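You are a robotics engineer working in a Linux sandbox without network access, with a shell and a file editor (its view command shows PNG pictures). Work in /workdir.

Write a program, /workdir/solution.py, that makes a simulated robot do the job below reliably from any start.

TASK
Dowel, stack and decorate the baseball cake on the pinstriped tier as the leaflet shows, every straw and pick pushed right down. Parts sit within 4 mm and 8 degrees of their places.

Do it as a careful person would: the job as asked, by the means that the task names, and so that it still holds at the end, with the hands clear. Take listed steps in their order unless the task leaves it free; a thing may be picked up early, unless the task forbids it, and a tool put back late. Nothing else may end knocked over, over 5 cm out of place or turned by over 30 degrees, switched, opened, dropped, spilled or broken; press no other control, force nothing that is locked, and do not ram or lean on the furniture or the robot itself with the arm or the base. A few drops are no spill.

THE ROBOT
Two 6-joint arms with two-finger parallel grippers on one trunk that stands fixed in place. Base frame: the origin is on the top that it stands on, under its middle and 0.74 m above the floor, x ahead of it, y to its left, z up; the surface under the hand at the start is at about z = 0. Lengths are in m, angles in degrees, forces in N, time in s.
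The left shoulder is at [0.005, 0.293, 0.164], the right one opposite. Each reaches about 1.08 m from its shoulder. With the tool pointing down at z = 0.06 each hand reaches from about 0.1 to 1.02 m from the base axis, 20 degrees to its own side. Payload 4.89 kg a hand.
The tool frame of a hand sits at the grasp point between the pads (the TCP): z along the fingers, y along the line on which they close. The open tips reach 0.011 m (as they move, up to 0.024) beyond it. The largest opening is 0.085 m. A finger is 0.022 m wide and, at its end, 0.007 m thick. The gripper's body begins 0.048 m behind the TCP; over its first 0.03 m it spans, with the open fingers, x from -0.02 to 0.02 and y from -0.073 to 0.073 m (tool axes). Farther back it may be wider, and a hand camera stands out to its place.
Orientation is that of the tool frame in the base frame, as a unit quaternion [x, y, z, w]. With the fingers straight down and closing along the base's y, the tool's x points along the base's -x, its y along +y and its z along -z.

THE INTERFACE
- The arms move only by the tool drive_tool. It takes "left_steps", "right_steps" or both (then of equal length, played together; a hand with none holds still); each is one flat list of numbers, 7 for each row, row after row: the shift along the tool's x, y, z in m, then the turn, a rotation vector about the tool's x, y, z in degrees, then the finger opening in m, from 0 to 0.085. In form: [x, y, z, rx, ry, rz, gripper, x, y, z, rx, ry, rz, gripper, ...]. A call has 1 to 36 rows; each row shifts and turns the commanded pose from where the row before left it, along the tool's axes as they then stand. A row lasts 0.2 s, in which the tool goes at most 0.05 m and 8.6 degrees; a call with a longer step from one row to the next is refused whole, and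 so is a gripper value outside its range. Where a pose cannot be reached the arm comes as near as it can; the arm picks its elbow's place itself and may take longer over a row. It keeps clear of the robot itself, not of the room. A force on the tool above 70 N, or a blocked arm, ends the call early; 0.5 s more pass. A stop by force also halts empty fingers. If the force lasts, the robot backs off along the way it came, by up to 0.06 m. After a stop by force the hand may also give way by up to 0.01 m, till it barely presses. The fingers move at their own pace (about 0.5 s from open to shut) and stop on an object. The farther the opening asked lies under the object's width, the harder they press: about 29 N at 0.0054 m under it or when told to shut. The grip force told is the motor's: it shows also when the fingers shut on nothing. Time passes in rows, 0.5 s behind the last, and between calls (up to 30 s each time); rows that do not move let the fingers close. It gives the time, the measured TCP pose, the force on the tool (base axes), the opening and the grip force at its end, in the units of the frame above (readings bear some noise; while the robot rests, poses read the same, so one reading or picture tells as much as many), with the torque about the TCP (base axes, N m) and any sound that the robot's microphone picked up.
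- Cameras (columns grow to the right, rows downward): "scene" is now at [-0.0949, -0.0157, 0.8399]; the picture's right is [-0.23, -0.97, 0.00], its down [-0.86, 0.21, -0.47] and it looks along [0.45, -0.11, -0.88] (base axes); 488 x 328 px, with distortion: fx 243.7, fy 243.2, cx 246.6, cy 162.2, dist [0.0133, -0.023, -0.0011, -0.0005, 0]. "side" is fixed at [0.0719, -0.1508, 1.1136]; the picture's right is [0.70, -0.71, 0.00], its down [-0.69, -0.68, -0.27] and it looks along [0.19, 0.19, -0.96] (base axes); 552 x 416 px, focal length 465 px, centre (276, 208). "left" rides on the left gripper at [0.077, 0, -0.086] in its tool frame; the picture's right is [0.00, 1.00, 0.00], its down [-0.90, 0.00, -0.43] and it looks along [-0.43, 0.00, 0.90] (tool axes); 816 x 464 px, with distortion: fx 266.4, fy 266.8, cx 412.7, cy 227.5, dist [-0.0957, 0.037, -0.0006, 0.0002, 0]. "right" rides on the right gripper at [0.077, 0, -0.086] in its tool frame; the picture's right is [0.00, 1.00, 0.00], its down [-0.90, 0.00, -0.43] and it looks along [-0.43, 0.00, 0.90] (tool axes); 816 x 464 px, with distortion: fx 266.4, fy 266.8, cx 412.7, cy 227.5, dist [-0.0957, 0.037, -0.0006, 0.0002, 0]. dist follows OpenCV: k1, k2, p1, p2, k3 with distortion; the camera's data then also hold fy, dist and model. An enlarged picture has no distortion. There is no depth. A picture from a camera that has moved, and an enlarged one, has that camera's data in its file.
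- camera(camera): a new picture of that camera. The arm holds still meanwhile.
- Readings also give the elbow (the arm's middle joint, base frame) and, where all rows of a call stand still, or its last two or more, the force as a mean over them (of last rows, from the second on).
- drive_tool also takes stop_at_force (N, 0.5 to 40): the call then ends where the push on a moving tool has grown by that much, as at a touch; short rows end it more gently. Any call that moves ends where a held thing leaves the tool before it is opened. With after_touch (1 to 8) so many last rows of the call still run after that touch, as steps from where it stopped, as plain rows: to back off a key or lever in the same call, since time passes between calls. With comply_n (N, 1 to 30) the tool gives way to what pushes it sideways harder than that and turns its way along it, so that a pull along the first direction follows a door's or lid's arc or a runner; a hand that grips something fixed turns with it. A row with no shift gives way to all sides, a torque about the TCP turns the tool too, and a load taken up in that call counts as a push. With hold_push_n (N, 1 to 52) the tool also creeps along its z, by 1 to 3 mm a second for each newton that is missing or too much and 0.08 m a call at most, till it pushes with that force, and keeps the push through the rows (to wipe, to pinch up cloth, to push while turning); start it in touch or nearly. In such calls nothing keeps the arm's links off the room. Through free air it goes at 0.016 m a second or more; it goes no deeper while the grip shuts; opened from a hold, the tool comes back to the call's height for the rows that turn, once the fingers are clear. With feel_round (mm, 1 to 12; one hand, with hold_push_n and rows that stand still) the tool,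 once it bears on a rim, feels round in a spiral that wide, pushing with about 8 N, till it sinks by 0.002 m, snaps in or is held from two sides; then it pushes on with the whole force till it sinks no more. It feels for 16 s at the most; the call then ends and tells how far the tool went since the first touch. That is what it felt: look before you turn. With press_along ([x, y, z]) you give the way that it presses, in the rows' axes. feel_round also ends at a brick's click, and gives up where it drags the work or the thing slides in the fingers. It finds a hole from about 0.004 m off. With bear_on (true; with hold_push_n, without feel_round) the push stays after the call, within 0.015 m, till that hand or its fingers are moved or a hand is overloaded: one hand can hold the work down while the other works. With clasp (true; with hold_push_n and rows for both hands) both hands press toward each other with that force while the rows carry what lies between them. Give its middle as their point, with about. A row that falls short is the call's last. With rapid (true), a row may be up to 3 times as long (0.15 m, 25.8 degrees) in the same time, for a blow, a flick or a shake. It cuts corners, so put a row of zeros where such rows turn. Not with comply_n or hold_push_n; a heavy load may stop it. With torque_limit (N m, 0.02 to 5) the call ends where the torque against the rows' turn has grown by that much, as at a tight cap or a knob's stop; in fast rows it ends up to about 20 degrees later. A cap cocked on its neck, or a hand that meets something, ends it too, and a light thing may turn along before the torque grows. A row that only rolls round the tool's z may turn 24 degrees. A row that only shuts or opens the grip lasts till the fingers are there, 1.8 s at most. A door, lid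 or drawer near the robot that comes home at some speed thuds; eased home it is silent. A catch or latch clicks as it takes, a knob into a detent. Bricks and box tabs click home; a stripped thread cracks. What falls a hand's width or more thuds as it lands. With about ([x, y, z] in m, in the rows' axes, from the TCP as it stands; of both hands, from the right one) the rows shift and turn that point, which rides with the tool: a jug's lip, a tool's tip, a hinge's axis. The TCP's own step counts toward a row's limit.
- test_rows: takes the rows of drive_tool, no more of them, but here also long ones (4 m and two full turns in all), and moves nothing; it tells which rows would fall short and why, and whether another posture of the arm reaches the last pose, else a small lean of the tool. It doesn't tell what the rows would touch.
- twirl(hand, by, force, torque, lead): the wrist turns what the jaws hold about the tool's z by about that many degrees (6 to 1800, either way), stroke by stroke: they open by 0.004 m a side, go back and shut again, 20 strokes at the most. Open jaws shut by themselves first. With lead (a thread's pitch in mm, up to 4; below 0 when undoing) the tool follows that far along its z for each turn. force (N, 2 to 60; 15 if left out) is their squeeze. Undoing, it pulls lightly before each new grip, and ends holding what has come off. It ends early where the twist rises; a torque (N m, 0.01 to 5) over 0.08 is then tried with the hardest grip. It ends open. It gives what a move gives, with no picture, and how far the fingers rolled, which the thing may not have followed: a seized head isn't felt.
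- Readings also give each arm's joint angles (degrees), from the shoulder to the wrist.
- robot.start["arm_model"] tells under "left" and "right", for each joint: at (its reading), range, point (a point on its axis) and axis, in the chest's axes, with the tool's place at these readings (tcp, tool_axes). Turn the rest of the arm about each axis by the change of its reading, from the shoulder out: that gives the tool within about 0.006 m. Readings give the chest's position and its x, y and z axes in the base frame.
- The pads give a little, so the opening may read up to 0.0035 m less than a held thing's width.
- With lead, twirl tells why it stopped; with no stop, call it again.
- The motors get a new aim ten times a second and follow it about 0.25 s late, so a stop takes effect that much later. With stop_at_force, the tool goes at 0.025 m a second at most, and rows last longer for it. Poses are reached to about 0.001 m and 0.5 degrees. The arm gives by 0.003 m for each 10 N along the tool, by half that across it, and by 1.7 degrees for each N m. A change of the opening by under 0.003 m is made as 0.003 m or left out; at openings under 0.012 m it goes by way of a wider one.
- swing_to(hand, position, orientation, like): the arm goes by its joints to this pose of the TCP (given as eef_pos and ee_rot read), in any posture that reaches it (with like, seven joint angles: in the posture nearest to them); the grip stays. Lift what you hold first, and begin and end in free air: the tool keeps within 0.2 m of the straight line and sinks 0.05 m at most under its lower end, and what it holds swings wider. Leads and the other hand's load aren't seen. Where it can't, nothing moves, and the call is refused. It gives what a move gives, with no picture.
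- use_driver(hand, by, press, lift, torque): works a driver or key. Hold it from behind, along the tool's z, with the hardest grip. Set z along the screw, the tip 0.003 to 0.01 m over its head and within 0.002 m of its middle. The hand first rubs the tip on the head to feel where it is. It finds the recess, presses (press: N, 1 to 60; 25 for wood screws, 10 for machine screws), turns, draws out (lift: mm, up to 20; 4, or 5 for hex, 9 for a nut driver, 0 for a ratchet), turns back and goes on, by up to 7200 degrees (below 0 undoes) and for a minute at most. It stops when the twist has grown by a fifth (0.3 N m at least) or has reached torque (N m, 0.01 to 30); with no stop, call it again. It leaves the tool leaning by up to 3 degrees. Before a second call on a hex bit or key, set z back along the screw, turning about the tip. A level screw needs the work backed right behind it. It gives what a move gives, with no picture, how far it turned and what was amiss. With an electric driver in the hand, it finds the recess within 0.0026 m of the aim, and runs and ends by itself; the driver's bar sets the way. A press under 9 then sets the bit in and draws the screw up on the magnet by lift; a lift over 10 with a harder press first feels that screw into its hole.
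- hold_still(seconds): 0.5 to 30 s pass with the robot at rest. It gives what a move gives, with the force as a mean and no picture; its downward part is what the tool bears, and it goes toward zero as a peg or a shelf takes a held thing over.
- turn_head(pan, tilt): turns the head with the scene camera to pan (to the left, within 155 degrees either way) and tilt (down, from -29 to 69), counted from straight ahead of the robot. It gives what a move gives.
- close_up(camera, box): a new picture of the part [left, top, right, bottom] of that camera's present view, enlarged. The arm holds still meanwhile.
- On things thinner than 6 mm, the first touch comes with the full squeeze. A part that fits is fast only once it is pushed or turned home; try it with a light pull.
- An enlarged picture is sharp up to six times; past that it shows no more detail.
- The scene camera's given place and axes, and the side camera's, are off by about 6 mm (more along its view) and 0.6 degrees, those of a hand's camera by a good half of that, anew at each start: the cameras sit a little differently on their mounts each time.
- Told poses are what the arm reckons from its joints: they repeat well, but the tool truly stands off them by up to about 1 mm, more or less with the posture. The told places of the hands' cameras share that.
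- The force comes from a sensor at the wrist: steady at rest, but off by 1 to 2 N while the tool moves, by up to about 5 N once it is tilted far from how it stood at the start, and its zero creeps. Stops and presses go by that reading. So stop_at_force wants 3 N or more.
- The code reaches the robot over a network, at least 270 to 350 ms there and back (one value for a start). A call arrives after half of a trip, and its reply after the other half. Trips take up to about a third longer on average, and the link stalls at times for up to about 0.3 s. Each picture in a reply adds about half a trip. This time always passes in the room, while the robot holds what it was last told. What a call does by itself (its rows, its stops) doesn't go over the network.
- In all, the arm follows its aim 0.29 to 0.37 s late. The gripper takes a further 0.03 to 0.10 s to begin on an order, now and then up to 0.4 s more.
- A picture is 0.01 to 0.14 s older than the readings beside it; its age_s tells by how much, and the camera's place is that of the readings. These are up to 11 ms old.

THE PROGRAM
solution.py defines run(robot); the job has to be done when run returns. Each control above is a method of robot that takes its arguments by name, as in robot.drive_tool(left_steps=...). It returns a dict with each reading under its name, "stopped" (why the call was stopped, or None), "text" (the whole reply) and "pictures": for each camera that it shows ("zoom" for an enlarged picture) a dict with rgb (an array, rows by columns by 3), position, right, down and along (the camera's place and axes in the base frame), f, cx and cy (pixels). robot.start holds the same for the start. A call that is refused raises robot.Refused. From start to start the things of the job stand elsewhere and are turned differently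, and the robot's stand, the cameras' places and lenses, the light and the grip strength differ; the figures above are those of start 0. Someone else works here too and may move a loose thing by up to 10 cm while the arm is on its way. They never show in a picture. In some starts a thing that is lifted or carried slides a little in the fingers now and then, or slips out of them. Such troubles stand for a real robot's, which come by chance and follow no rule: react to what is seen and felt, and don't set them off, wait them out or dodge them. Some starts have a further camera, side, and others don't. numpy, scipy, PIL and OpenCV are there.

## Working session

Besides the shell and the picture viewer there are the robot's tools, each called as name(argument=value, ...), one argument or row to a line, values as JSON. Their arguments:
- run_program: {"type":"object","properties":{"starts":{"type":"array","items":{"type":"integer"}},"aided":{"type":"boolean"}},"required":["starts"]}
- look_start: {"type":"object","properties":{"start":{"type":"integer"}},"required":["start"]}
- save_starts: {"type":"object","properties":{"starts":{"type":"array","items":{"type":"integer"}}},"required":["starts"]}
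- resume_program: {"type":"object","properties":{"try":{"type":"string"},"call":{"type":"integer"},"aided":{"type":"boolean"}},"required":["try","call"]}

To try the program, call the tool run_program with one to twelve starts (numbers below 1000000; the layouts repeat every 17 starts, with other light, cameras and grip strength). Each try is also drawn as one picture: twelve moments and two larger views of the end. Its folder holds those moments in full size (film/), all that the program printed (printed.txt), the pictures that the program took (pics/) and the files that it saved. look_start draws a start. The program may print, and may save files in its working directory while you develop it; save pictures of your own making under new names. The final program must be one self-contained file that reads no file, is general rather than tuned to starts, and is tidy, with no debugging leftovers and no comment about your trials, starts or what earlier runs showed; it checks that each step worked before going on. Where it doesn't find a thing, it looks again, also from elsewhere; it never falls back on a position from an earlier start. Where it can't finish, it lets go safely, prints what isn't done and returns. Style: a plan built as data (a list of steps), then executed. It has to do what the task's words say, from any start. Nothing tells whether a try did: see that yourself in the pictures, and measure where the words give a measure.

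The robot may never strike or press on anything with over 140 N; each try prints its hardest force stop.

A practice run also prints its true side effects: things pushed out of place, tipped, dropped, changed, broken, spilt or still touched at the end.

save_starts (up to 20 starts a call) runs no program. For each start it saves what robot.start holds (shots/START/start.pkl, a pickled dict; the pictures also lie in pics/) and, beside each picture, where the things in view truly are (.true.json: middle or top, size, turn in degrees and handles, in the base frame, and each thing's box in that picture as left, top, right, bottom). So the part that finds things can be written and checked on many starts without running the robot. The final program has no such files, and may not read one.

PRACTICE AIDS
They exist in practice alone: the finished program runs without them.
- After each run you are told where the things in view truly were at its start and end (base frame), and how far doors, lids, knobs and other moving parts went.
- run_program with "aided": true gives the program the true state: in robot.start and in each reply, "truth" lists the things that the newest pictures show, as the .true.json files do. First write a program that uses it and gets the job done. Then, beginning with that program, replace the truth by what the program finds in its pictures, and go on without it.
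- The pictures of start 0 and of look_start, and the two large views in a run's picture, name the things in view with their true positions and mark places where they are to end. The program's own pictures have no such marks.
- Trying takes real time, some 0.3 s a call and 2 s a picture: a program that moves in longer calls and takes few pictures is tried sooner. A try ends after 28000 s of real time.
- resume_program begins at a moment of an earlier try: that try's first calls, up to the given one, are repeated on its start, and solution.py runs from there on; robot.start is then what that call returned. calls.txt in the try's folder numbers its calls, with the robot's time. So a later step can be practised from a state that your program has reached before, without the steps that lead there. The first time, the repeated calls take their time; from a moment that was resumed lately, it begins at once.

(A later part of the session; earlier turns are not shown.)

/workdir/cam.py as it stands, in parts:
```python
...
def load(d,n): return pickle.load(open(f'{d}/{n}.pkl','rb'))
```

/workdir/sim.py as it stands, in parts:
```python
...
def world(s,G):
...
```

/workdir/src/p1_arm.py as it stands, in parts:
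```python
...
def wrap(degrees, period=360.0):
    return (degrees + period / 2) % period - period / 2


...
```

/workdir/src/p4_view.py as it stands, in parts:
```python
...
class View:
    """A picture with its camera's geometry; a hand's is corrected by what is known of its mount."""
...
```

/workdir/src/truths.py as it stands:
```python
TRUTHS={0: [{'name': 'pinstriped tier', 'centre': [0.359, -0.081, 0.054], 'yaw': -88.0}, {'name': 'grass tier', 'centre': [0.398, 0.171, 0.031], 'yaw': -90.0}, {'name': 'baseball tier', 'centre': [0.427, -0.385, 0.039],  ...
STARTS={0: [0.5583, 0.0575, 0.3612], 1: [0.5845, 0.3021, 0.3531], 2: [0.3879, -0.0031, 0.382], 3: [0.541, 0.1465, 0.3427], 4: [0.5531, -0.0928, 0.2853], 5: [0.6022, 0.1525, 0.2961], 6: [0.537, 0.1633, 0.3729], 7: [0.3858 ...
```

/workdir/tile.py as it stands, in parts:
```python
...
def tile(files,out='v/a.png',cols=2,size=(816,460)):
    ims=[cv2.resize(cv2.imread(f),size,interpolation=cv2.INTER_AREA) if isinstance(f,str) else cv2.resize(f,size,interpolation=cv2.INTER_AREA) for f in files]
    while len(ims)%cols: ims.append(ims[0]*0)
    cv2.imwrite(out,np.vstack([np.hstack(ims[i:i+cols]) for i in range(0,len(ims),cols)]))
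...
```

```bash
cd /workdir; cat src/p4_view.py src/dev.py; cat e12.py; cat mk.sh; head -c 1500 src/truths.py
```

```text
# ---------------------------------------------------------------- cameras

CAMERA_AXES = np.array([[0.0, 1.0, 0.0], [-0.902, 0.0, -0.432], [-0.432, 0.0, 0.902]])
CLEAR_RAY = np.array([-np.sin(np.radians(10)), 0.0, np.cos(np.radians(10))])


class View:
    """A picture with its camera's geometry; a hand's is corrected by what is known of its mount."""

    def __init__(self, picture, hand=None):
        self.rgb = np.ascontiguousarray(picture['rgb'])
        self.focus = np.array([picture['f'], picture.get('fy', picture['f'])], float)
        self.middle = np.array([picture['cx'], picture['cy']], float)
        self.lens = np.array(picture.get('dist', np.zeros(5)), float)
        self.told = (np.array(picture['position'], float),
                     np.array([picture['right'], picture['down'], picture['along']], float))
        self.origin, self.axes = self.told
        if hand:
            self.tcp, self.tool, self.opening = hand.position, hand.axes, hand.width
            self.remount(hand.mount)

    def remount(self, mount):
        """Applies a shift (m) and a turn (rad) of the camera, both in the tool's axes."""
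        self.origin = self.told[0] + self.tool @ mount[:3]
        self.axes = self.told[1] @ Rotation.from_rotvec(self.tool @ mount[3:]).as_matrix().T

    def project(self, points):
        local = (np.asarray(points, float) - self.origin) @ self.axes.T
        flat = local[..., :2] / np.maximum(local[..., 2:], 1e-3)
        square = np.minimum((flat ** 2).sum(-1, keepdims=True), 4.0)
        return self.middle + self.focus * flat * (1 + self.lens[0] * square + self.lens[1] * square ** 2)

    def rays(self, pixels):
        bent = flat = (np.asarray(pixels, float) - self.middle) / self.focus
        for _ in range(8):
            square = (flat ** 2).sum(-1, keepdims=True)
            flat = bent / (1 + self.lens[0] * square + self.lens[1] * square ** 2)
        return flat @ self.axes[:2] + self.axes[2]

    def on_level(self, pixels, z):
        rays = self.rays(pixels)
        return self.origin + rays * (z - self.origin[2]) / rays[..., 2:]

    def pixel_size(self, point):
        return float((point - self.origin) @ self.axes[2] / self.focus[0])

    def holds(self, points, border=2):
        pixels = self.project(points)
        return ((pixels >= border) & (pixels < np.array(self.rgb.shape[1::-1]) - border)).all(-1)

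    def sample(self, image, points):
        """The values of an image of this view where the points appear."""
        pixels = self.project(points).astype(np.float32)
        flat = pixels.reshape(-1, 2)
        table = np.resize(flat, (len(flat) // 1000 + 1, 1000, 2))
        values = cv2.remap(image, table, None, cv2.INTER_LINEAR, borderMode=cv2.BORDER_REPLICATE)
        return values.reshape(-1, *image.shape[2:])[:len(flat)].reshape(*pixels.shape[:-1], *image.shape[2:])


def picture(rig, camera):
    hand = next((h for h in rig.hands if h.name == camera), None)
    return View(rig.call('camera', camera=camera)['pictures'][camera], hand)


def close_up(hand, points, margin):
    """An enlarged picture that holds the points and `margin` metres around them."""
    lens = hand.rig.lenses[hand.name]
    axes = CAMERA_AXES @ hand.axes.T
    wide = View(dict(lens, position=hand.position + hand.axes @ CAMERA,
                     right=axes[0], down=axes[1], along=axes[2]), hand)
    points = np.atleast_2d(points)
    pixels, pad = wide.project(points), margin / wide.pixel_size(points.mean(0))
    low, high = pixels.min(0) - pad, pixels.max(0) + pad
    size = np.array(wide.rgb.shape[1::-1], float)
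    box = size * np.clip(((high - low) / size).max(), 1 / 6, 1)
    corner = np.clip((low + high - box) / 2, 0, size - box)
    return zoom(hand, [*corner, *(corner + box)])


def zoom(hand, box):
    reply = hand.rig.call('close_up', camera=hand.name, box=[int(round(v)) for v in box])
    return View(reply['pictures']['zoom'], hand)


def viewpoint(hand, target, distance, yaws, tilts, ignore, partner):
    """The cheapest posture that has the target in the part of the picture clear of the fingers."""
    best = (np.inf, None)
    for rank, tilt in enumerate(tilts):
        if best[0] <= rank:
            break
        offset = -fingers_down(0, tilt) @ (CAMERA + distance * CLEAR_RAY)
        visit = Visit(target + offset[2] * UP, 0.0, hand.opening, [target], aside=offset[0], unseen=ignore)
        axes = np.array([fingers_down(yaw, tilt) for yaw in yaws])
        joints = visit.postures(hand.arm, axes)[:, 0]
        cost = visit.costs(hand, axes, partner) + rank + np.nan_to_num(abs(joints - hand.joints)).max(1) / 100
        if cost.min() < best[0]:
            best = (cost.min(), joints[cost.argmin()])
    return best


def go_and_look(hands, target, distance, yaws=ROUND_YAWS, tilts=(10, 20, 0, 30, -10, 42, -22), ignore=()):
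    """Takes one of the hands to where its camera sees the target; gives that hand."""
    options = [(*viewpoint(hand, target, distance, yaws, tilts, ignore, False), hand) for hand in hands]
    for cost, joints, hand in sorted(
            options, key=lambda o: o[0] + 6 * apart(target, Arm.SHOULDER * o[2].arm.mirror)):
        if np.isfinite(cost):
            hand.partner.make_way(np.linspace(hand.joints, joints, 8))
            cost, joints = viewpoint(hand, target, distance, yaws, tilts, ignore, True)
        if np.isfinite(cost):
            hand.travel(joints)
            return hand
    raise Trouble('no camera can get there')


import pickle, time
np.set_printoptions(precision=4, suppress=True, linewidth=170)
def tr(rig, *names):
    t = rig.state.get('truth') or []
    t = t['things'] if isinstance(t, dict) else t
    return [x for x in t if any(n in x['name'] for n in names)]
def brief(ts): return ' '.join('%s%s y%s t%s' % (t['name'][:4], t['centre'], t['yaw'], t['tilt']) for t in ts)
def keep(rig, pic, name, **more):
    pickle.dump(dict(pic=pic, state={k: v for k, v in rig.state.items() if k != 'pictures'}, **more), open(name + '.pkl', 'wb'))
    cv2.imwrite(name + '.png', pic['rgb'][:, :, ::-1])
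def snap(rig, cam, name=None, box=None):
    pic = rig.call('camera', camera=cam)['pictures'][cam] if box is None else rig.call('close_up', camera=cam, box=box)['pictures']['zoom']
    if name: keep(rig, pic, name)
    return pic
def true_world(rig, th):
    get = lambda n: [t for t in th if t['name'] == n]; out = []
    for n, k in (('pinstriped tier', 'base'), ('grass tier', 'grass'), ('baseball tier', 'ball')):
        t = get(n)[0]; out.append(Thing(k, np.array([*t['centre'][:2], 0.]), t['yaw'] - 90))
    P = np.array([t['centre'] for n in ('long dowel straw', 'short dowel straw', 'centre rod') for t in get(n)]); c = P.mean(0); c[2] = 0
    r1 = Thing('rack', c, get('centre rod')[0]['yaw'])
    C = get('bat candle'); y = C[0]['yaw']
    if len(C) == 5: c = np.mean([t['centre'] for t in C], 0) - turn('z', y) @ np.mean([SLOTS[i] for i in (0, 1, 2, 3, 6)], 0)
    else: c = np.array(C[0]['centre']) - turn('z', y) @ SLOTS[6]
    c[2] = 0; r2 = Thing('rack', c, y)
    for r, ks in ((r1, ['long straw'] + ['short straw'] * 3 + ['long straw'] * 3 + ['rod']), (r2, ['candle'] * 4 + ['yellow pennant', 'star', 'candle', 'red pennant'])):
        out.append(r)
        for k, sl in zip(ks, SLOTS): out.append(Thing(k, r.point(sl, STICKS[k].racked), r.yaw + (180 if k in ('yellow pennant', 'star') else 0)))
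    rig.things = out
    b, g = rig.the('base'), rig.the('grass')
    rig.room = Room(b.foot[1] - 0.495, 0.7, max(b.foot[0] + 0.125, g.foot[0] + 0.07), b.foot[1] - 0.14, g.foot[1] + 0.09)
def show(h, tag=''):
    print(tag, h.name, 't', h.rig.state['time_s'], h.position, 'F', h.force, 'w', h.width, 'g', h.squeeze, h.rig.state['stopped'] or '')
def keepv(view, name, **more):
    d = dict(view.__dict__); d['rgb'] = cv2.imencode('.png', view.rgb[:, :, ::-1])[1]
    pickle.dump(dict(view=d, **more), open(name + '.pkl', 'wb'))
def which(rig):
    p = rig.left.position
    return min(STARTS, key=lambda s: np.linalg.norm(STARTS[s] - p))
def run(robot):
    rig = Rig(robot); R, L = rig.right, rig.left
    s = which(rig); true_world(rig, TRUTHS[s])
    rig.room.neighbour = max(rig.room.neighbour, rig.all('rack')[0].foot[1] + 0.13)
    rig.drive({h: (lambda r: r + r[-1:] * 2)(h.straight(np.array([0.47, h.position[1], 0.4]), fingers_down(180, 25))) for h in rig.hands})
    for h in rig.hands:
        keepv(picture(rig, h.name), 'first_' + h.name)
        keepv(zoom(h, [20, 50, 428, 282]), 'firstA_' + h.name); keepv(zoom(h, [388, 50, 796, 282]), 'firstB_' + h.name)
    keepv(picture(rig, 'scene'), 'first_scene')
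    b, g, ball = rig.the('base'), rig.the('grass'), rig.the('ball')
    def look(name, hands, thing, z, d, m, **k):
        try:
            t = thing.foot + z * UP; h = go_and_look(hands, t, d, ignore=[x for x in rig.things if apart(x.foot, t) < 0.09], **k)
            keepv(close_up(h, t, m), name + '_' + h.name); return h
        except Trouble as e: print(name, e)
    for k, h in enumerate((L, R)):
        for i, (yaw, d) in enumerate(((180, 0.27), (60, 0.2), (300, 0.2))):
            look('cal%d' % i, [h], b, BASE_TOP, d, 0.1, yaws=yaw + np.arange(-40., 41, 10))
        if k == 0:
            look('grass', rig.hands, g, GRASS_TOP, 0.22, 0.07)
            look('straws', rig.hands, rig.all('rack')[0], 0.08, 0.3, 0.12)
    look('ball', [R], ball, BALL_TOP, 0.2, 0.06)
    look('picks', rig.hands, rig.all('rack')[1], 0.08, 0.3, 0.13)
    t = np.array([0.56, b.foot[1] + 0.03, 0.05])
    h = go_and_look(rig.hands, t - [0.1, 0, 0], 0.3, yaws=np.array([180.]), tilts=(0, 10))
    keepv(close_up(h, t, 0.07), 'leaflet')
#!/bin/sh
cd /workdir; cat src/p[0-9]*.py src/dev.py src/truths.py "$@" > solution.py
TRUTHS={0: [{'name': 'pinstriped tier', 'centre': [0.359, -0.081, 0.054], 'yaw': -88.0}, {'name': 'grass tier', 'centre': [0.398, 0.171, 0.031], 'yaw': -90.0}, {'name': 'baseball tier', 'centre': [0.427, -0.385, 0.039], 'yaw': -58.0}, {'name': 'long dowel straw', 'centre': [0.157, 0.104, 0.067], 'yaw': 93.0}, {'name': 'long dowel straw', 'centre': [0.197, 0.199, 0.067], 'yaw': 93.0}, {'name': 'long dowel straw', 'centre': [0.2, 0.153, 0.067], 'yaw': 93.0}, {'name': 'long dowel straw', 'centre': [0.203, 0.107, 0.067], 'yaw': 93.0}, {'name': 'short dowel straw', 'centre': [0.148, 0.242, 0.049], 'yaw': 93.0}, {'name': 'short dowel straw', 'centre': [0.151, 0.196, 0.049], 'yaw': 93.0},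 {'name': 'short dowel straw', 'centre': [0.154, 0.15, 0.049], 'yaw': 93.0}, {'name': 'centre rod', 'centre': [0.194, 0.245, 0.099], 'yaw': 93.0}, {'name': 'bat candle', 'centre': [0.159, -0.284, 0.063], 'yaw': 118.0}, {'name': 'bat candle', 'centre': [0.181, -0.325, 0.063], 'yaw': 118.0}, {'name': 'bat candle', 'centre': [0.202, -0.365, 0.063], 'yaw': 118.0}, {'name': 'bat candle', 'centre': [0.224, -0.406, 0.063], 'yaw': 118.0}, {'name': 'bat candle', 'centre': [0.221, -0.303, 0.063], 'yaw': 118.0}], 1: [{'name': 'pinstriped tier', 'centre': [0.329, -0.012, 0.054], 'yaw': -91.0}, {'name': 'grass tier', 'centre': [0.416, 0.222, 0.031], 'yaw': -84.0}, {'name': 'baseball tier', 'centre': [0.577, -0.231, 0.039], 'yaw': -160.0}, {'name': 'long dowel straw', 'centre': [0.234, 0.173, 0.067], 'yaw': 93.0}
```

View /workdir/start0/pics/000_scene.png

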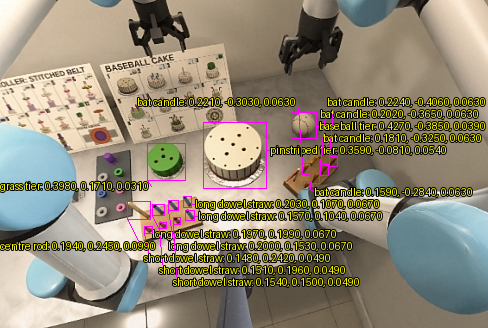

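```bash
cd /workdir; ls runs/018_start24 runs/018_start24/film; cat runs/018_start24/calls.txt | cut -c1-160; cat runs/018_start24/printed.txt; cat tile.py ortho.py sim.py; python3 -c "
exec(open('src/truths.py').read())
for s in STARTS: print(s, STARTS[s])
" 2>&1 | tail -20
```

```text
runs/018_start24:
ball_right.pkl
cal0_left.pkl
cal0_right.pkl
cal1_left.pkl
cal1_right.pkl
cal2_left.pkl
cal2_right.pkl
calls.txt
film
film.png
firstA_left.pkl
firstA_right.pkl
firstB_left.pkl
firstB_right.pkl
first_left.pkl
first_right.pkl
first_scene.pkl
grass_left.pkl
leaflet.pkl
picks_right.pkl
pics
printed.txt
solution.py
straws_left.pkl

runs/018_start24/film:
00_0s.png
01_5s.png
02_6s.png
03_13s.png
04_19s.png
05_24s.png
06_24s.png
07_30s.png
08_35s.png
09_46s.png
10_54s.png
11_59s.png
1 2.9 s drive_tool
2 3.2 s camera
3 3.7 s close_up
4 4.2 s close_up
5 4.7 s camera
6 5.2 s close_up
7 5.8 s close_up
8 6.3 s camera
9 9.5 s drive_tool
10 9.9 s close_up
11 13.3 s drive_tool
12 13.6 s close_up
13 18.7 s drive_tool
14 19.1 s close_up
15 22.1 s drive_tool
16 24.1 s drive_tool
17 24.4 s close_up
18 27.6 s drive_tool
19 29.5 s drive_tool
20 29.8 s close_up
21 34.6 s drive_tool
22 34.9 s close_up
23 39.1 s drive_tool
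24 39.4 s close_up
25 45.6 s drive_tool
26 45.9 s close_up
27 50.2 s drive_tool
28 50.5 s close_up
29 54.0 s drive_tool
30 54.3 s close_up
31 58.3 s drive_tool
32 58.7 s close_up
import cv2,numpy as np,sys
def tile(files,out='v/a.png',cols=2,size=(816,460)):
    ims=[cv2.resize(cv2.imread(f),size,interpolation=cv2.INTER_AREA) if isinstance(f,str) else cv2.resize(f,size,interpolation=cv2.INTER_AREA) for f in files]
    while len(ims)%cols: ims.append(ims[0]*0)
    cv2.imwrite(out,np.vstack([np.hstack(ims[i:i+cols]) for i in range(0,len(ims),cols)]))
if __name__=='__main__':
    d=sys.argv[1]; tile([f'{d}/{n}.png' for n in sys.argv[2:]])
import pickle,cv2,numpy as np,sys
def proj(pic,P):
    q=(P-pic['position'])@np.array([pic['right'],pic['down'],pic['along']]).T
    z=np.maximum(q[...,2],1e-3); x=q[...,0]/z; y=q[...,1]/z
    r2=x*x+y*y; d=pic.get('dist',np.zeros(5)); k=1+d[0]*r2+d[1]*r2*r2
    u=pic['cx']+pic['f']*x*k; v=pic['cy']+pic.get('fy',pic['f'])*y*k
    u[r2>(3.5 if pic['rgb'].shape[1]>600 else 1.7)]=-9
    return u,v
def ortho(pic,xr=(-0.2,0.95),yr=(-1.1,0.7),s=0.003,z=0):
    X,Y=np.meshgrid(np.arange(xr[1],xr[0],-s),np.arange(yr[1],yr[0],-s),indexing='ij')
    u,v=proj(pic,np.stack([X,Y,X*0+z],-1))
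    im=cv2.remap(pic['rgb'][:,:,::-1].copy(),u.astype('f4'),v.astype('f4'),cv2.INTER_LINEAR)
    for x in np.arange(np.ceil(xr[0]*10)/10,xr[1],0.1):
        for y in np.arange(np.ceil(yr[0]*10)/10,yr[1],0.1):
            p=(int((yr[1]-y)/s),int((xr[1]-x)/s)); cv2.circle(im,p,1,(0,0,255),-1)
        cv2.putText(im,'%.1f'%x,(0,int((xr[1]-x)/s)+3),0,0.33,(0,255,255))
    for y in np.arange(np.ceil(yr[0]*10)/10,yr[1],0.2): cv2.putText(im,'%.1f'%y,(int((yr[1]-y)/s)-12,9),0,0.33,(0,255,255))
    return im
if __name__=='__main__':
    ims=[]
    for s in map(int,sys.argv[1:]):
        st=pickle.load(open(f'shots/{s}/start.pkl','rb'))
        im=ortho(st['pictures']['scene']); cv2.putText(im,str(s),(30,370),0,1,(255,255,0),2); ims.append(im)
    while len(ims)%3: ims.append(ims[0]*0)
    cv2.imwrite('v/a.png',np.vstack([np.hstack(ims[i:i+3]) for i in range(0,len(ims),3)]))
"""kinematic stand-in for the robot, and a world built from the truth files"""
import pickle,json,glob,numpy as np
from scipy.spatial.transform import Rotation as _R
np.set_printoptions(precision=3,suppress=True,linewidth=170)
class Fake:
    class Refused(Exception): pass
    def __init__(s,start,Arm):
        s.start=start; s.st={k:v for k,v in start.items() if k!='pictures'}; s.arms={h:Arm(h) for h in('left','right')}; s.rows=0; s.calls=0
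    def drive_tool(s,**k):
        s.calls+=1; n=0
        for h in('left','right'):
            if h+'_steps' not in k: continue
            r=np.array(k[h+'_steps']).reshape(-1,7); assert len(r)<=36; n=len(r)
            p=np.array(s.st[h+'_eef_pos']); R=_R.from_quat(s.st[h+'_ee_rot']).as_matrix()
            for x in r:
                assert np.linalg.norm(x[:3])<=0.05 and np.linalg.norm(x[3:6])<=8.6,x
                p=p+R@x[:3]; R=R@_R.from_rotvec(x[3:6],degrees=True).as_matrix()
            a=s.arms[h]; lo,hi=a.LOW,a.HIGH; a.LOW=lo-4; a.HIGH=hi+4; q=a.solve(p,R)[0]; a.LOW,a.HIGH=lo,hi
            if not np.isfinite(q).all(): print('   !! unreachable',h,p); q=np.delete(s.st[h+'_joint angles'],2)
            s.st[h+'_eef_pos']=p; s.st[h+'_ee_rot']=_R.from_matrix(R).as_quat(); s.st[h+'_joint angles']=np.insert(q,2,0); s.st[h+'_grip_width']=r[-1,6]
        s.rows+=n; s.st['stopped']=None
        return dict(s.st)
def truth(s):
    th={}
    for f in glob.glob(f'/workdir/shots/{s}/pics/*.true.json'):
        for t in json.load(open(f))['things']: th[(t['name'],tuple(t['centre']))]=t
    return list(th.values())
def world(s,G):
    Thing,turn,SLOTS,STICKS=G['Thing'],G['turn'],G['SLOTS'],G['STICKS']
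    th=truth(s); get=lambda n:[t for t in th if t['name']==n]; out=[]
    for n,k in(('pinstriped tier','base'),('grass tier','grass'),('baseball tier','ball')):
        t=get(n)[0]; out.append(Thing(k,np.array([*t['centre'][:2],0.]),t['yaw']-90))
    P=np.array([t['centre'] for n in('long dowel straw','short dowel straw','centre rod') for t in get(n)]); c=P.mean(0); c[2]=0
    r1=Thing('rack',c,get('centre rod')[0]['yaw'])
    C=get('bat candle'); y=C[0]['yaw']
    if len(C)==5: c=np.mean([t['centre'] for t in C],0)-turn('z',y)@np.mean([SLOTS[i] for i in(0,1,2,3,6)],0)
    else: c=np.array(C[0]['centre'])-turn('z',y)@SLOTS[6]
    c[2]=0; r2=Thing('rack',c,y)
    for r,ks in((r1,['long straw']+['short straw']*3+['long straw']*3+['rod']),(r2,['candle']*4+['yellow pennant','star','candle','red pennant'])):
        out.append(r)
        for k,sl in zip(ks,SLOTS): out.append(Thing(k,r.point(sl,STICKS[k].racked),r.yaw+(180 if k in('yellow pennant','star') else 0)))
    return out
0 [0.5583, 0.0575, 0.3612]
1 [0.5845, 0.3021, 0.3531]
2 [0.3879, -0.0031, 0.382]
3 [0.541, 0.1465, 0.3427]
4 [0.5531, -0.0928, 0.2853]
5 [0.6022, 0.1525, 0.2961]
6 [0.537, 0.1633, 0.3729]
7 [0.3858, -0.0468, 0.3721]
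8 [0.5593, -0.0426, 0.3071]
9 [0.5574, 0.0645, 0.3774]
10 [0.473, -0.0417, 0.2899]
11 [0.5561, 0.0666, 0.3196]
12 [0.3883, -0.0196, 0.352]
13 [0.4599, 0.1179, 0.3735]
14 [0.5612, -0.0055, 0.338]
15 [0.3888, 0.0039, 0.377]
16 [0.5704, 0.209, 0.3423]
```

```bash
cd /workdir; cat > dv.py <<'EOF'
import pickle,cv2,numpy as np,glob
G={}
def load_src():
    src=''.join(open(f).read() for f in sorted(glob.glob('/workdir/src/p[0-9]*.py')))
    import types,sys
    m=types.ModuleType('sol'); sys.modules['sol']=m; open('/tmp/sol_all.py','w').write(src); exec(compile(src,'/tmp/sol_all.py','exec'),m.__dict__); return m
S=load_src()
np.set_printoptions(precision=4,suppress=True,linewidth=170)
def lv(path):
    d=pickle.load(open(path,'rb')); v=S.View.__new__(S.View); v.__dict__.update(d['view']); v.rgb=np.ascontiguousarray(cv2.imdecode(v.rgb,1)[:,:,::-1]); v.extra={k:x for k,x in d.items() if k!='view'}; return v
def bgr(v): return np.ascontiguousarray(v.rgb[:,:,::-1])
from tile import tile
EOF
python3 -c "
from dv import *
d='runs/018_start24/'
tile([d+'film/06_24s.png',d+'film/07_30s.png',bgr(lv(d+'grass_left.pkl')),bgr(lv(d+'straws_left.pkl'))],size=(700,420))
for n in ('first_left','cal2_left','grass_left','straws_left'):
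    v=lv(d+n+'.pkl'); print(n,v.tcp,v.origin)
"; python3 -c "
exec(open('src/truths.py').read())
for t in TRUTHS[7]: print(t)"
```

```text
first_left [ 0.47   -0.0858  0.4   ] [ 0.4355 -0.085   0.5106]
cal2_left [ 0.2762 -0.0984  0.2093] [ 0.3326 -0.1184  0.3073]
grass_left [0.3048 0.095  0.1877] [0.3616 0.1169 0.2857]
straws_left [0.1196 0.135  0.2822] [0.1794 0.1361 0.3801]
{'name': 'pinstriped tier', 'centre': [0.352, -0.223, 0.054], 'yaw': -90.0}
{'name': 'grass tier', 'centre': [0.442, 0.009, 0.031], 'yaw': -87.0}
{'name': 'baseball tier', 'centre': [0.517, -0.555, 0.039], 'yaw': -144.0}
{'name': 'long dowel straw', 'centre': [0.238, -0.054, 0.067], 'yaw': 86.0}
{'name': 'long dowel straw', 'centre': [0.291, 0.034, 0.067], 'yaw': 86.0}
{'name': 'long dowel straw', 'centre': [0.288, -0.011, 0.067], 'yaw': 86.0}
{'name': 'long dowel straw', 'centre': [0.284, -0.057, 0.067], 'yaw': 86.0}
{'name': 'short dowel straw', 'centre': [0.249, 0.084, 0.049], 'yaw': 86.0}
{'name': 'short dowel straw', 'centre': [0.245, 0.038, 0.049], 'yaw': 86.0}
{'name': 'short dowel straw', 'centre': [0.242, -0.008, 0.049], 'yaw': 86.0}
{'name': 'centre rod', 'centre': [0.295, 0.08, 0.099], 'yaw': 86.0}
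{'name': 'bat candle', 'centre': [0.331, -0.486, 0.063], 'yaw': 95.0}
{'name': 'bat candle', 'centre': [0.335, -0.532, 0.063], 'yaw': 95.0}
{'name': 'bat candle', 'centre': [0.339, -0.578, 0.063], 'yaw': 95.0}
{'name': 'bat candle', 'centre': [0.343, -0.624, 0.063], 'yaw': 95.0}
{'name': 'bat candle', 'centre': [0.381, -0.528, 0.063], 'yaw': 95.0}
```

View /workdir/v/a.png

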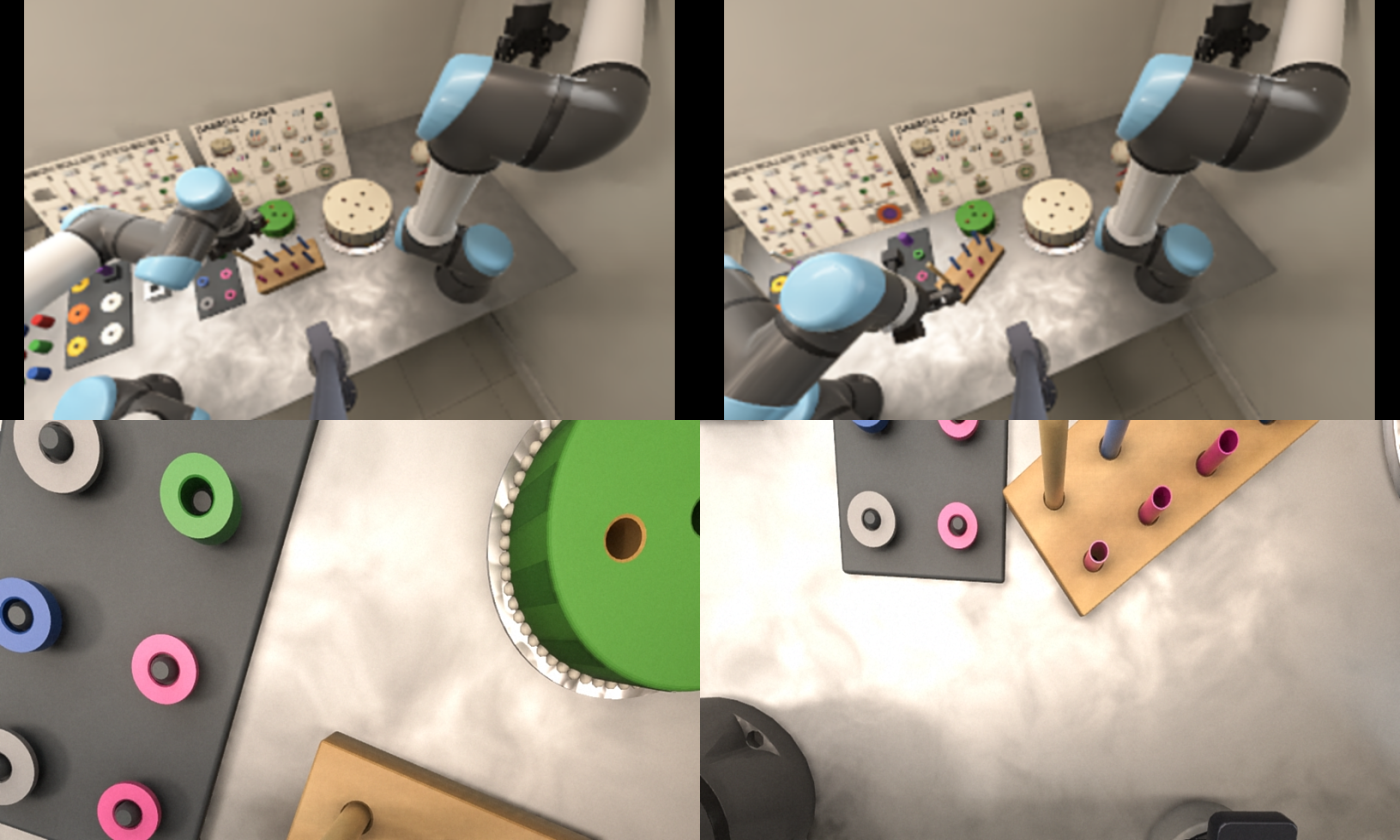

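```bash
cd /workdir; python3 -c "
from dv import *
ims=[]
for s in (17,21,29):
    d='runs/018_start%d/'%s
    ims+=[bgr(lv(d+'first_left.pkl')),bgr(lv(d+'first_right.pkl'))]
tile(ims)
"
```

```text
(no output)
```

View /workdir/v/a.png

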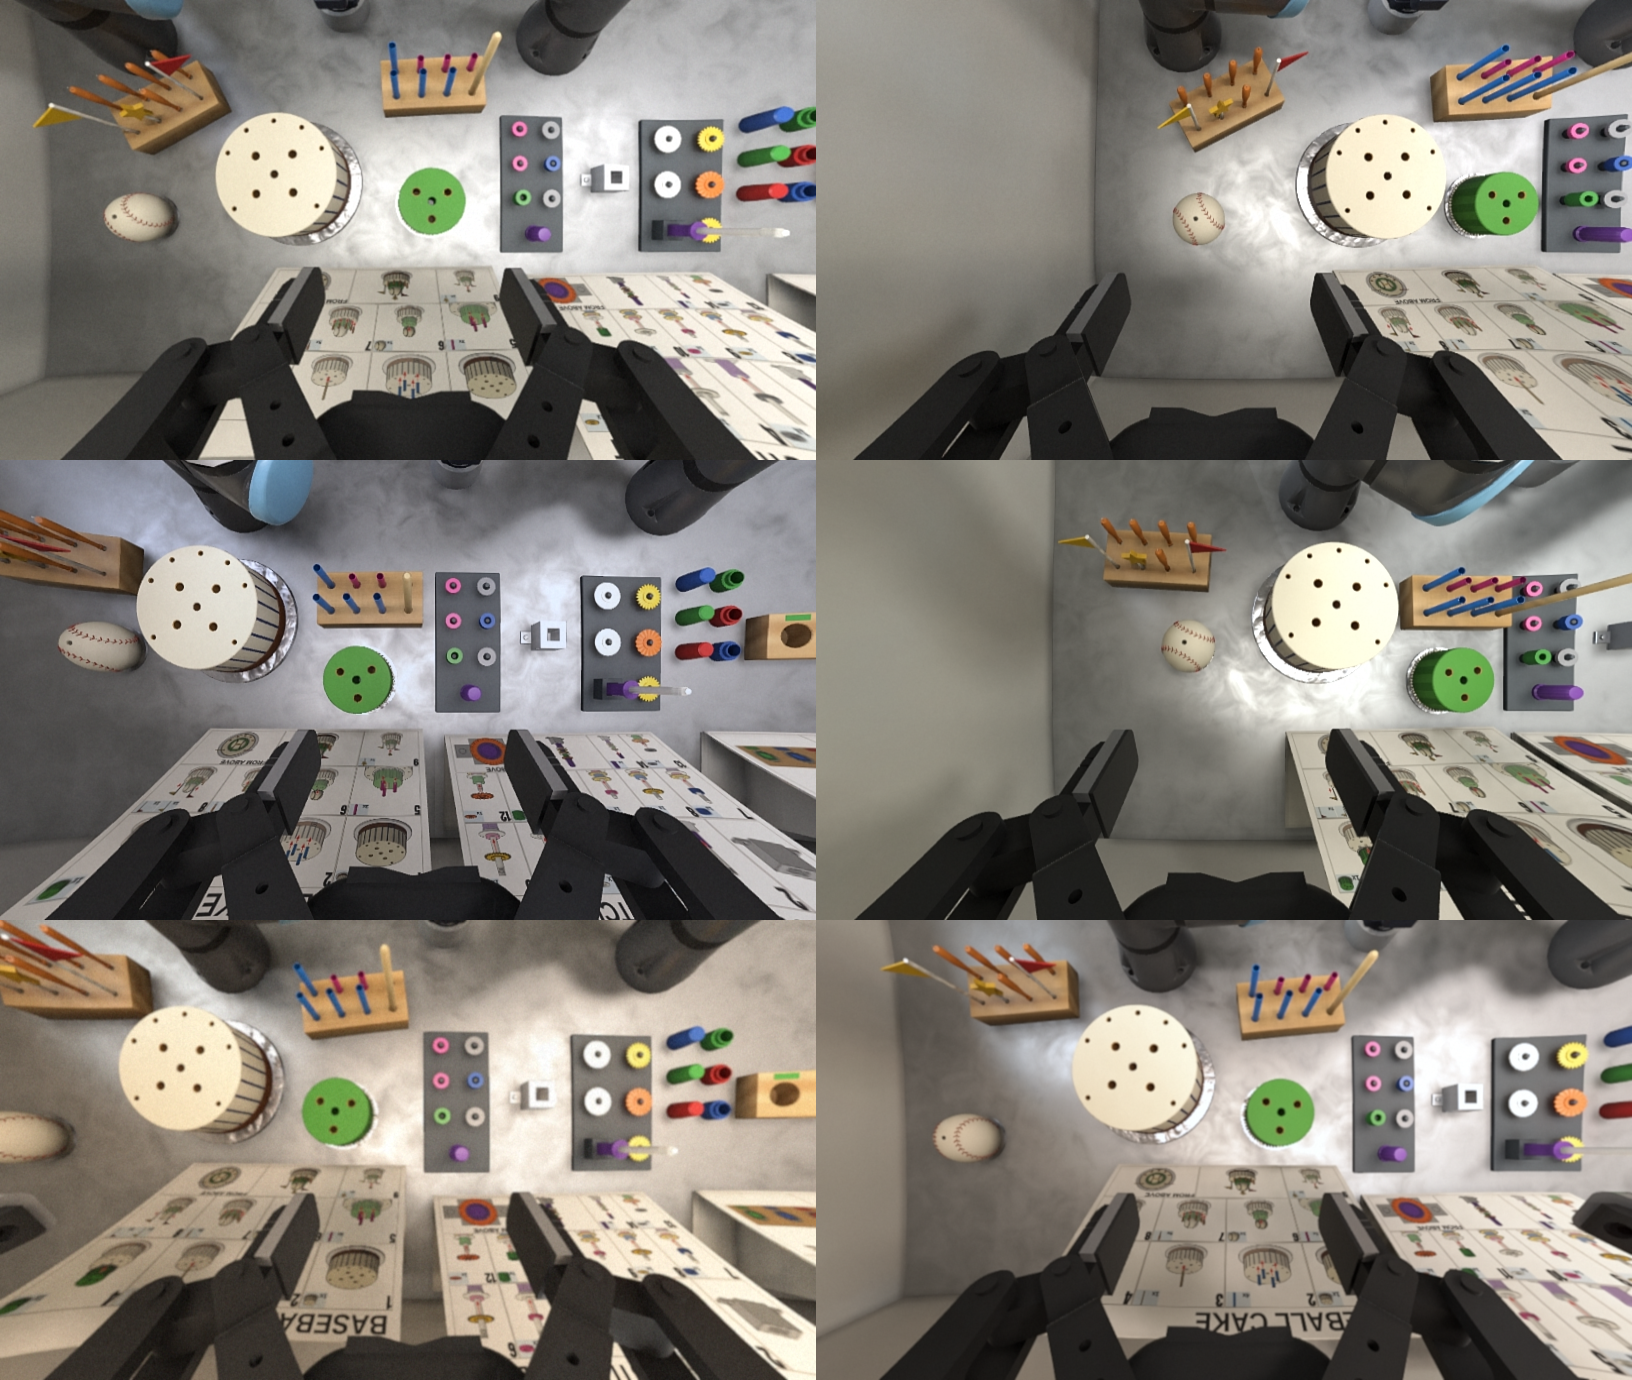

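save_starts(
  starts=[17,18,19,20,21,22,23,24,25,26,27,28,29,30,31,32,33],
)

```text
shots/17: start.pkl, pics/000_scene.true.json, pics/000_right.true.json, pics/000_left.true.json, pics/000_side.true.json
shots/18: start.pkl, pics/000_scene.true.json, pics/000_right.true.json, pics/000_left.true.json, pics/000_side.true.json
shots/19: start.pkl, pics/000_scene.true.json, pics/000_right.true.json, pics/000_left.true.json, pics/000_side.true.json
shots/20: start.pkl, pics/000_scene.true.json, pics/000_right.true.json, pics/000_left.true.json, pics/000_side.true.json
shots/21: start.pkl, pics/000_scene.true.json, pics/000_right.true.json, pics/000_left.true.json, pics/000_side.true.json
shots/22: start.pkl, pics/000_scene.true.json, pics/000_right.true.json, pics/000_left.true.json, pics/000_side.true.json
shots/23: start.pkl, pics/000_scene.true.json, pics/000_right.true.json, pics/000_left.true.json, pics/000_side.true.json
shots/24: start.pkl, pics/000_scene.true.json, pics/000_right.true.json, pics/000_left.true.json, pics/000_side.true.json
shots/25: start.pkl, pics/000_scene.true.json, pics/000_right.true.json, pics/000_left.true.json, pics/000_side.true.json
shots/26: start.pkl, pics/000_scene.true.json, pics/000_right.true.json, pics/000_left.true.json, pics/000_side.true.json
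shots/27: start.pkl, pics/000_scene.true.json, pics/000_right.true.json, pics/000_left.true.json, pics/000_side.true.json
shots/28: start.pkl, pics/000_scene.true.json, pics/000_right.true.json, pics/000_left.true.json, pics/000_side.true.json
shots/29: start.pkl, pics/000_scene.true.json, pics/000_right.true.json, pics/000_left.true.json, pics/000_side.true.json
shots/30: start.pkl, pics/000_scene.true.json, pics/000_right.true.json, pics/000_left.true.json, pics/000_side.true.json
shots/31: start.pkl, pics/000_scene.true.json, pics/000_right.true.json, pics/000_left.true.json, pics/000_side.true.json
shots/32: start.pkl, pics/000_scene.true.json, pics/000_right.true.json, pics/000_left.true.json, pics/000_side.true.json
shots/33: start.pkl, pics/000_scene.true.json, pics/000_right.true.json, pics/000_left.true.json, pics/000_side.true.json
```

```bash
cd /workdir; python3 -c "
from dv import *
import sim
for s in range(17):
    o=[]
    for k in (s,s+17):
        w=sim.world(k,S.__dict__); st=pickle.load(open(f'shots/{k}/start.pkl','rb'))
        o.append(' '.join('%s(%.3f,%.3f,%d)'%(t.kind[:2],*t.foot[:2],S.wrap(t.yaw)) for t in w if t.kind in('base','grass','ball','rack'))+' L%s'%np.round(st['left_eef_pos'],2)+' R%s'%np.round(st['right_eef_pos'],2))
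    print(s,o[0]); print('  ',o[1])
"
```

```text
0 ba(0.359,-0.081,-178) gr(0.398,0.171,-180) ba(0.427,-0.385,-148) ra(0.175,0.174,93) ra(0.212,-0.334,118) L[0.56 0.06 0.36] R[ 0.37 -0.29  0.38]
   ba(0.359,-0.081,-178) gr(0.398,0.171,-180) ba(0.427,-0.385,-148) ra(0.175,0.174,93) ra(0.212,-0.334,118) L[0.54 0.14 0.35] R[ 0.45 -0.34  0.36]
1 ba(0.329,-0.012,179) gr(0.416,0.222,-174) ba(0.577,-0.231,110) ra(0.254,0.243,93) ra(0.253,-0.285,61) L[0.58 0.3  0.35] R[ 0.53 -0.17  0.31]
   ba(0.329,-0.012,179) gr(0.416,0.222,-174) ba(0.577,-0.231,110) ra(0.254,0.243,93) ra(0.253,-0.285,61) L[0.63 0.24 0.31] R[ 0.52 -0.22  0.35]
2 ba(0.353,-0.121,177) gr(0.440,0.161,-173) ba(0.450,-0.379,-33) ra(0.288,0.123,94) ra(0.250,-0.400,106) L[ 0.39 -0.    0.38] R[ 0.38 -0.41  0.38]
   ba(0.353,-0.121,177) gr(0.440,0.161,-173) ba(0.450,-0.379,-33) ra(0.288,0.123,94) ra(0.250,-0.400,106) L[0.55 0.08 0.32] R[ 0.46 -0.41  0.32]
3 ba(0.362,-0.035,179) gr(0.345,0.266,179) ba(0.373,-0.254,3) ra(0.185,0.235,80) ra(0.213,-0.307,102) L[0.54 0.15 0.34] R[ 0.52 -0.21  0.31]
   ba(0.362,-0.035,179) gr(0.345,0.266,179) ba(0.373,-0.254,3) ra(0.185,0.235,80) ra(0.213,-0.307,102) L[0.57 0.23 0.36] R[ 0.52 -0.21  0.36]
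4 ba(0.315,-0.429,176) gr(0.431,-0.180,-176) ba(0.369,-0.666,-117) ra(0.283,-0.162,90) ra(0.206,-0.723,86) L[ 0.55 -0.09  0.29] R[ 0.45 -0.5   0.39]
   ba(0.315,-0.429,176) gr(0.431,-0.180,-176) ba(0.369,-0.666,-117) ra(0.283,-0.162,90) ra(0.206,-0.723,86) L[ 0.47 -0.09  0.26] R[ 0.47 -0.59  0.38]
5 ba(0.298,-0.067,178) gr(0.399,0.203,-180) ba(0.404,-0.300,96) ra(0.233,0.191,97) ra(0.203,-0.361,115) L[0.6  0.15 0.3 ] R[ 0.37 -0.29  0.3 ]
   ba(0.298,-0.067,178) gr(0.399,0.203,-180) ba(0.404,-0.300,96) ra(0.233,0.191,97) ra(0.203,-0.361,115) L[0.47 0.03 0.39] R[ 0.47 -0.31  0.31]
6 ba(0.354,-0.025,-1) gr(0.418,0.243,-163) ba(0.490,-0.252,74) ra(0.244,0.231,78) ra(0.209,-0.325,113) L[0.54 0.16 0.37] R[ 0.49 -0.28  0.36]
   ba(0.354,-0.025,-1) gr(0.418,0.243,-163) ba(0.490,-0.252,74) ra(0.244,0.231,78) ra(0.209,-0.325,113) L[0.53 0.18 0.32] R[ 0.52 -0.21  0.29]
7 ba(0.352,-0.223,-180) gr(0.442,0.009,-177) ba(0.517,-0.555,126) ra(0.267,0.013,86) ra(0.360,-0.553,95) L[ 0.39 -0.05  0.37] R[ 0.43 -0.49  0.32]
   ba(0.352,-0.223,-180) gr(0.442,0.009,-177) ba(0.517,-0.555,126) ra(0.267,0.013,86) ra(0.360,-0.553,95) L[ 0.47 -0.09  0.29] R[ 0.15 -0.67  0.4 ]
8 ba(0.369,-0.425,-179) gr(0.428,-0.161,-170) ba(0.439,-0.676,-44) ra(0.282,-0.183,94) ra(0.204,-0.691,98) L[ 0.56 -0.04  0.31] R[ 0.4  -0.49  0.32]
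   ba(0.369,-0.425,-179) gr(0.428,-0.161,-170) ba(0.439,-0.676,-44) ra(0.282,-0.183,94) ra(0.204,-0.691,98) L[ 0.38 -0.07  0.31] R[ 0.42 -0.43  0.37]
9 ba(0.390,-0.124,-180) gr(0.433,0.146,177) ba(0.566,-0.334,-108) ra(0.198,0.132,107) ra(0.304,-0.424,84) L[0.56 0.06 0.38] R[ 0.43 -0.45  0.37]
   ba(0.389,-0.124,-180) gr(0.433,0.146,177) ba(0.566,-0.334,-108) ra(0.199,0.132,107) ra(0.264,-0.373,84) L[0.56 0.01 0.35] R[ 0.59 -0.48  0.37]
10 ba(0.333,-0.119,5) gr(0.362,0.116,-172) ba(0.465,-0.385,-119) ra(0.181,0.135,104) ra(0.256,-0.461,68) L[ 0.47 -0.04  0.29] R[ 0.35 -0.44  0.3 ]
   ba(0.333,-0.119,5) gr(0.362,0.116,-172) ba(0.465,-0.385,-119) ra(0.181,0.135,104) ra(0.256,-0.461,68) L[ 0.39 -0.05  0.29] R[ 0.39 -0.5   0.38]
11 ba(0.307,-0.080,177) gr(0.350,0.181,162) ba(0.470,-0.315,-41) ra(0.172,0.173,85) ra(0.272,-0.411,108) L[0.56 0.07 0.32] R[ 0.44 -0.35  0.33]
   ba(0.307,-0.080,177) gr(0.350,0.181,162) ba(0.470,-0.315,-41) ra(0.175,0.176,85) ra(0.272,-0.411,108) L[0.56 0.03 0.34] R[ 0.42 -0.37  0.33]
12 ba(0.315,-0.431,176) gr(0.382,-0.194,175) ba(0.424,-0.780,0) ra(0.178,-0.169,96) ra(0.140,-0.678,93) L[ 0.39 -0.02  0.35] R[ 0.24 -0.3   0.31]
   ba(0.314,-0.431,176) gr(0.381,-0.194,175) ba(0.423,-0.780,0) ra(0.178,-0.169,96) ra(0.140,-0.678,93) L[ 0.38 -0.06  0.33] R[ 0.65 -0.28  0.27]
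13 ba(0.266,-0.079,-176) gr(0.386,0.207,-179) ba(0.575,-0.311,-31) ra(0.180,0.180,69) ra(0.282,-0.356,104) L[0.46 0.12 0.37] R[ 0.44 -0.35  0.36]
   ba(0.266,-0.079,-176) gr(0.386,0.207,-179) ba(0.575,-0.311,-31) ra(0.180,0.180,69) ra(0.282,-0.356,104) L[0.56 0.03 0.31] R[ 0.41 -0.38  0.29]
14 ba(0.365,-0.132,-178) gr(0.433,0.105,179) ba(0.535,-0.433,-101) ra(0.247,0.134,84) ra(0.233,-0.434,80) L[ 0.56 -0.01  0.34] R[ 0.43 -0.36  0.35]
   ba(0.365,-0.132,-178) gr(0.433,0.105,179) ba(0.535,-0.433,-101) ra(0.247,0.134,84) ra(0.233,-0.434,80) L[0.56 0.05 0.35] R[ 0.39 -0.46  0.34]
15 ba(0.384,-0.128,176) gr(0.404,0.168,-176) ba(0.518,-0.330,4) ra(0.189,0.131,85) ra(0.251,-0.431,62) L[0.39 0.   0.38] R[ 0.49 -0.48  0.28]
   ba(0.384,-0.128,176) gr(0.404,0.168,-176) ba(0.518,-0.330,4) ra(0.189,0.131,85) ra(0.251,-0.431,62) L[0.47 0.02 0.28] R[ 0.42 -0.37  0.3 ]
16 ba(0.340,-0.032,-180) gr(0.435,0.193,-175) ba(0.588,-0.235,-154) ra(0.210,0.214,86) ra(0.266,-0.328,116) L[0.57 0.21 0.34] R[ 0.51 -0.22  0.33]
   ba(0.340,-0.032,-180) gr(0.435,0.193,-175) ba(0.588,-0.234,-154) ra(0.210,0.214,86) ra(0.266,-0.328,117) L[0.53 0.2  0.38] R[ 0.63 -0.33  0.32]
```

```bash
cd /workdir; python3 -c "
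from dv import *
ims=[]
for s,n in ((17,'cal0_left'),(17,'cal1_right'),(18,'picks_right'),(18,'straws_left'),(20,'ball_right'),(20,'leaflet')):
    d='runs/018_start%d/'%s
    v=lv(d+n+'.pkl'); ims+=[bgr(v)]; print(v.focus,v.origin)
tile(ims)
"; ls runs/018_start2[35] | tr '\n' ' '
```

```text
[567.2 567.2] [ 0.3618 -0.0346  0.3774]
[418.4 418.4] [ 0.3619 -0.0361  0.307 ]
[482.3 482.3] [ 0.2664 -0.3294  0.3808]
[522.2 522.2] [0.2116 0.2155 0.3811]
[698.5 698.5] [ 0.5877 -0.2361  0.2769]
[1065.5 1065.5] [ 0.4076 -0.0035  0.3455]
runs/018_start23: ball_right.pkl cal0_left.pkl cal0_right.pkl cal1_left.pkl cal1_right.pkl cal2_left.pkl cal2_right.pkl calls.txt film film.png firstA_left.pkl firstA_right.pkl firstB_left.pkl firstB_right.pkl first_left.pkl first_right.pkl first_scene.pkl grass_left.pkl leaflet.pkl picks_right.pkl pics printed.txt solution.py straws_left.pkl  runs/018_start25: cal0_left.pkl cal0_right.pkl cal1_left.pkl cal1_right.pkl cal2_left.pkl cal2_right.pkl calls.txt film film.png firstA_left.pkl firstA_right.pkl firstB_left.pkl firstB_right.pkl first_left.pkl first_right.pkl first_scene.pkl grass_right.pkl leaflet.pkl picks_left.pkl pics printed.txt solution.py straws_right.pkl 
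```

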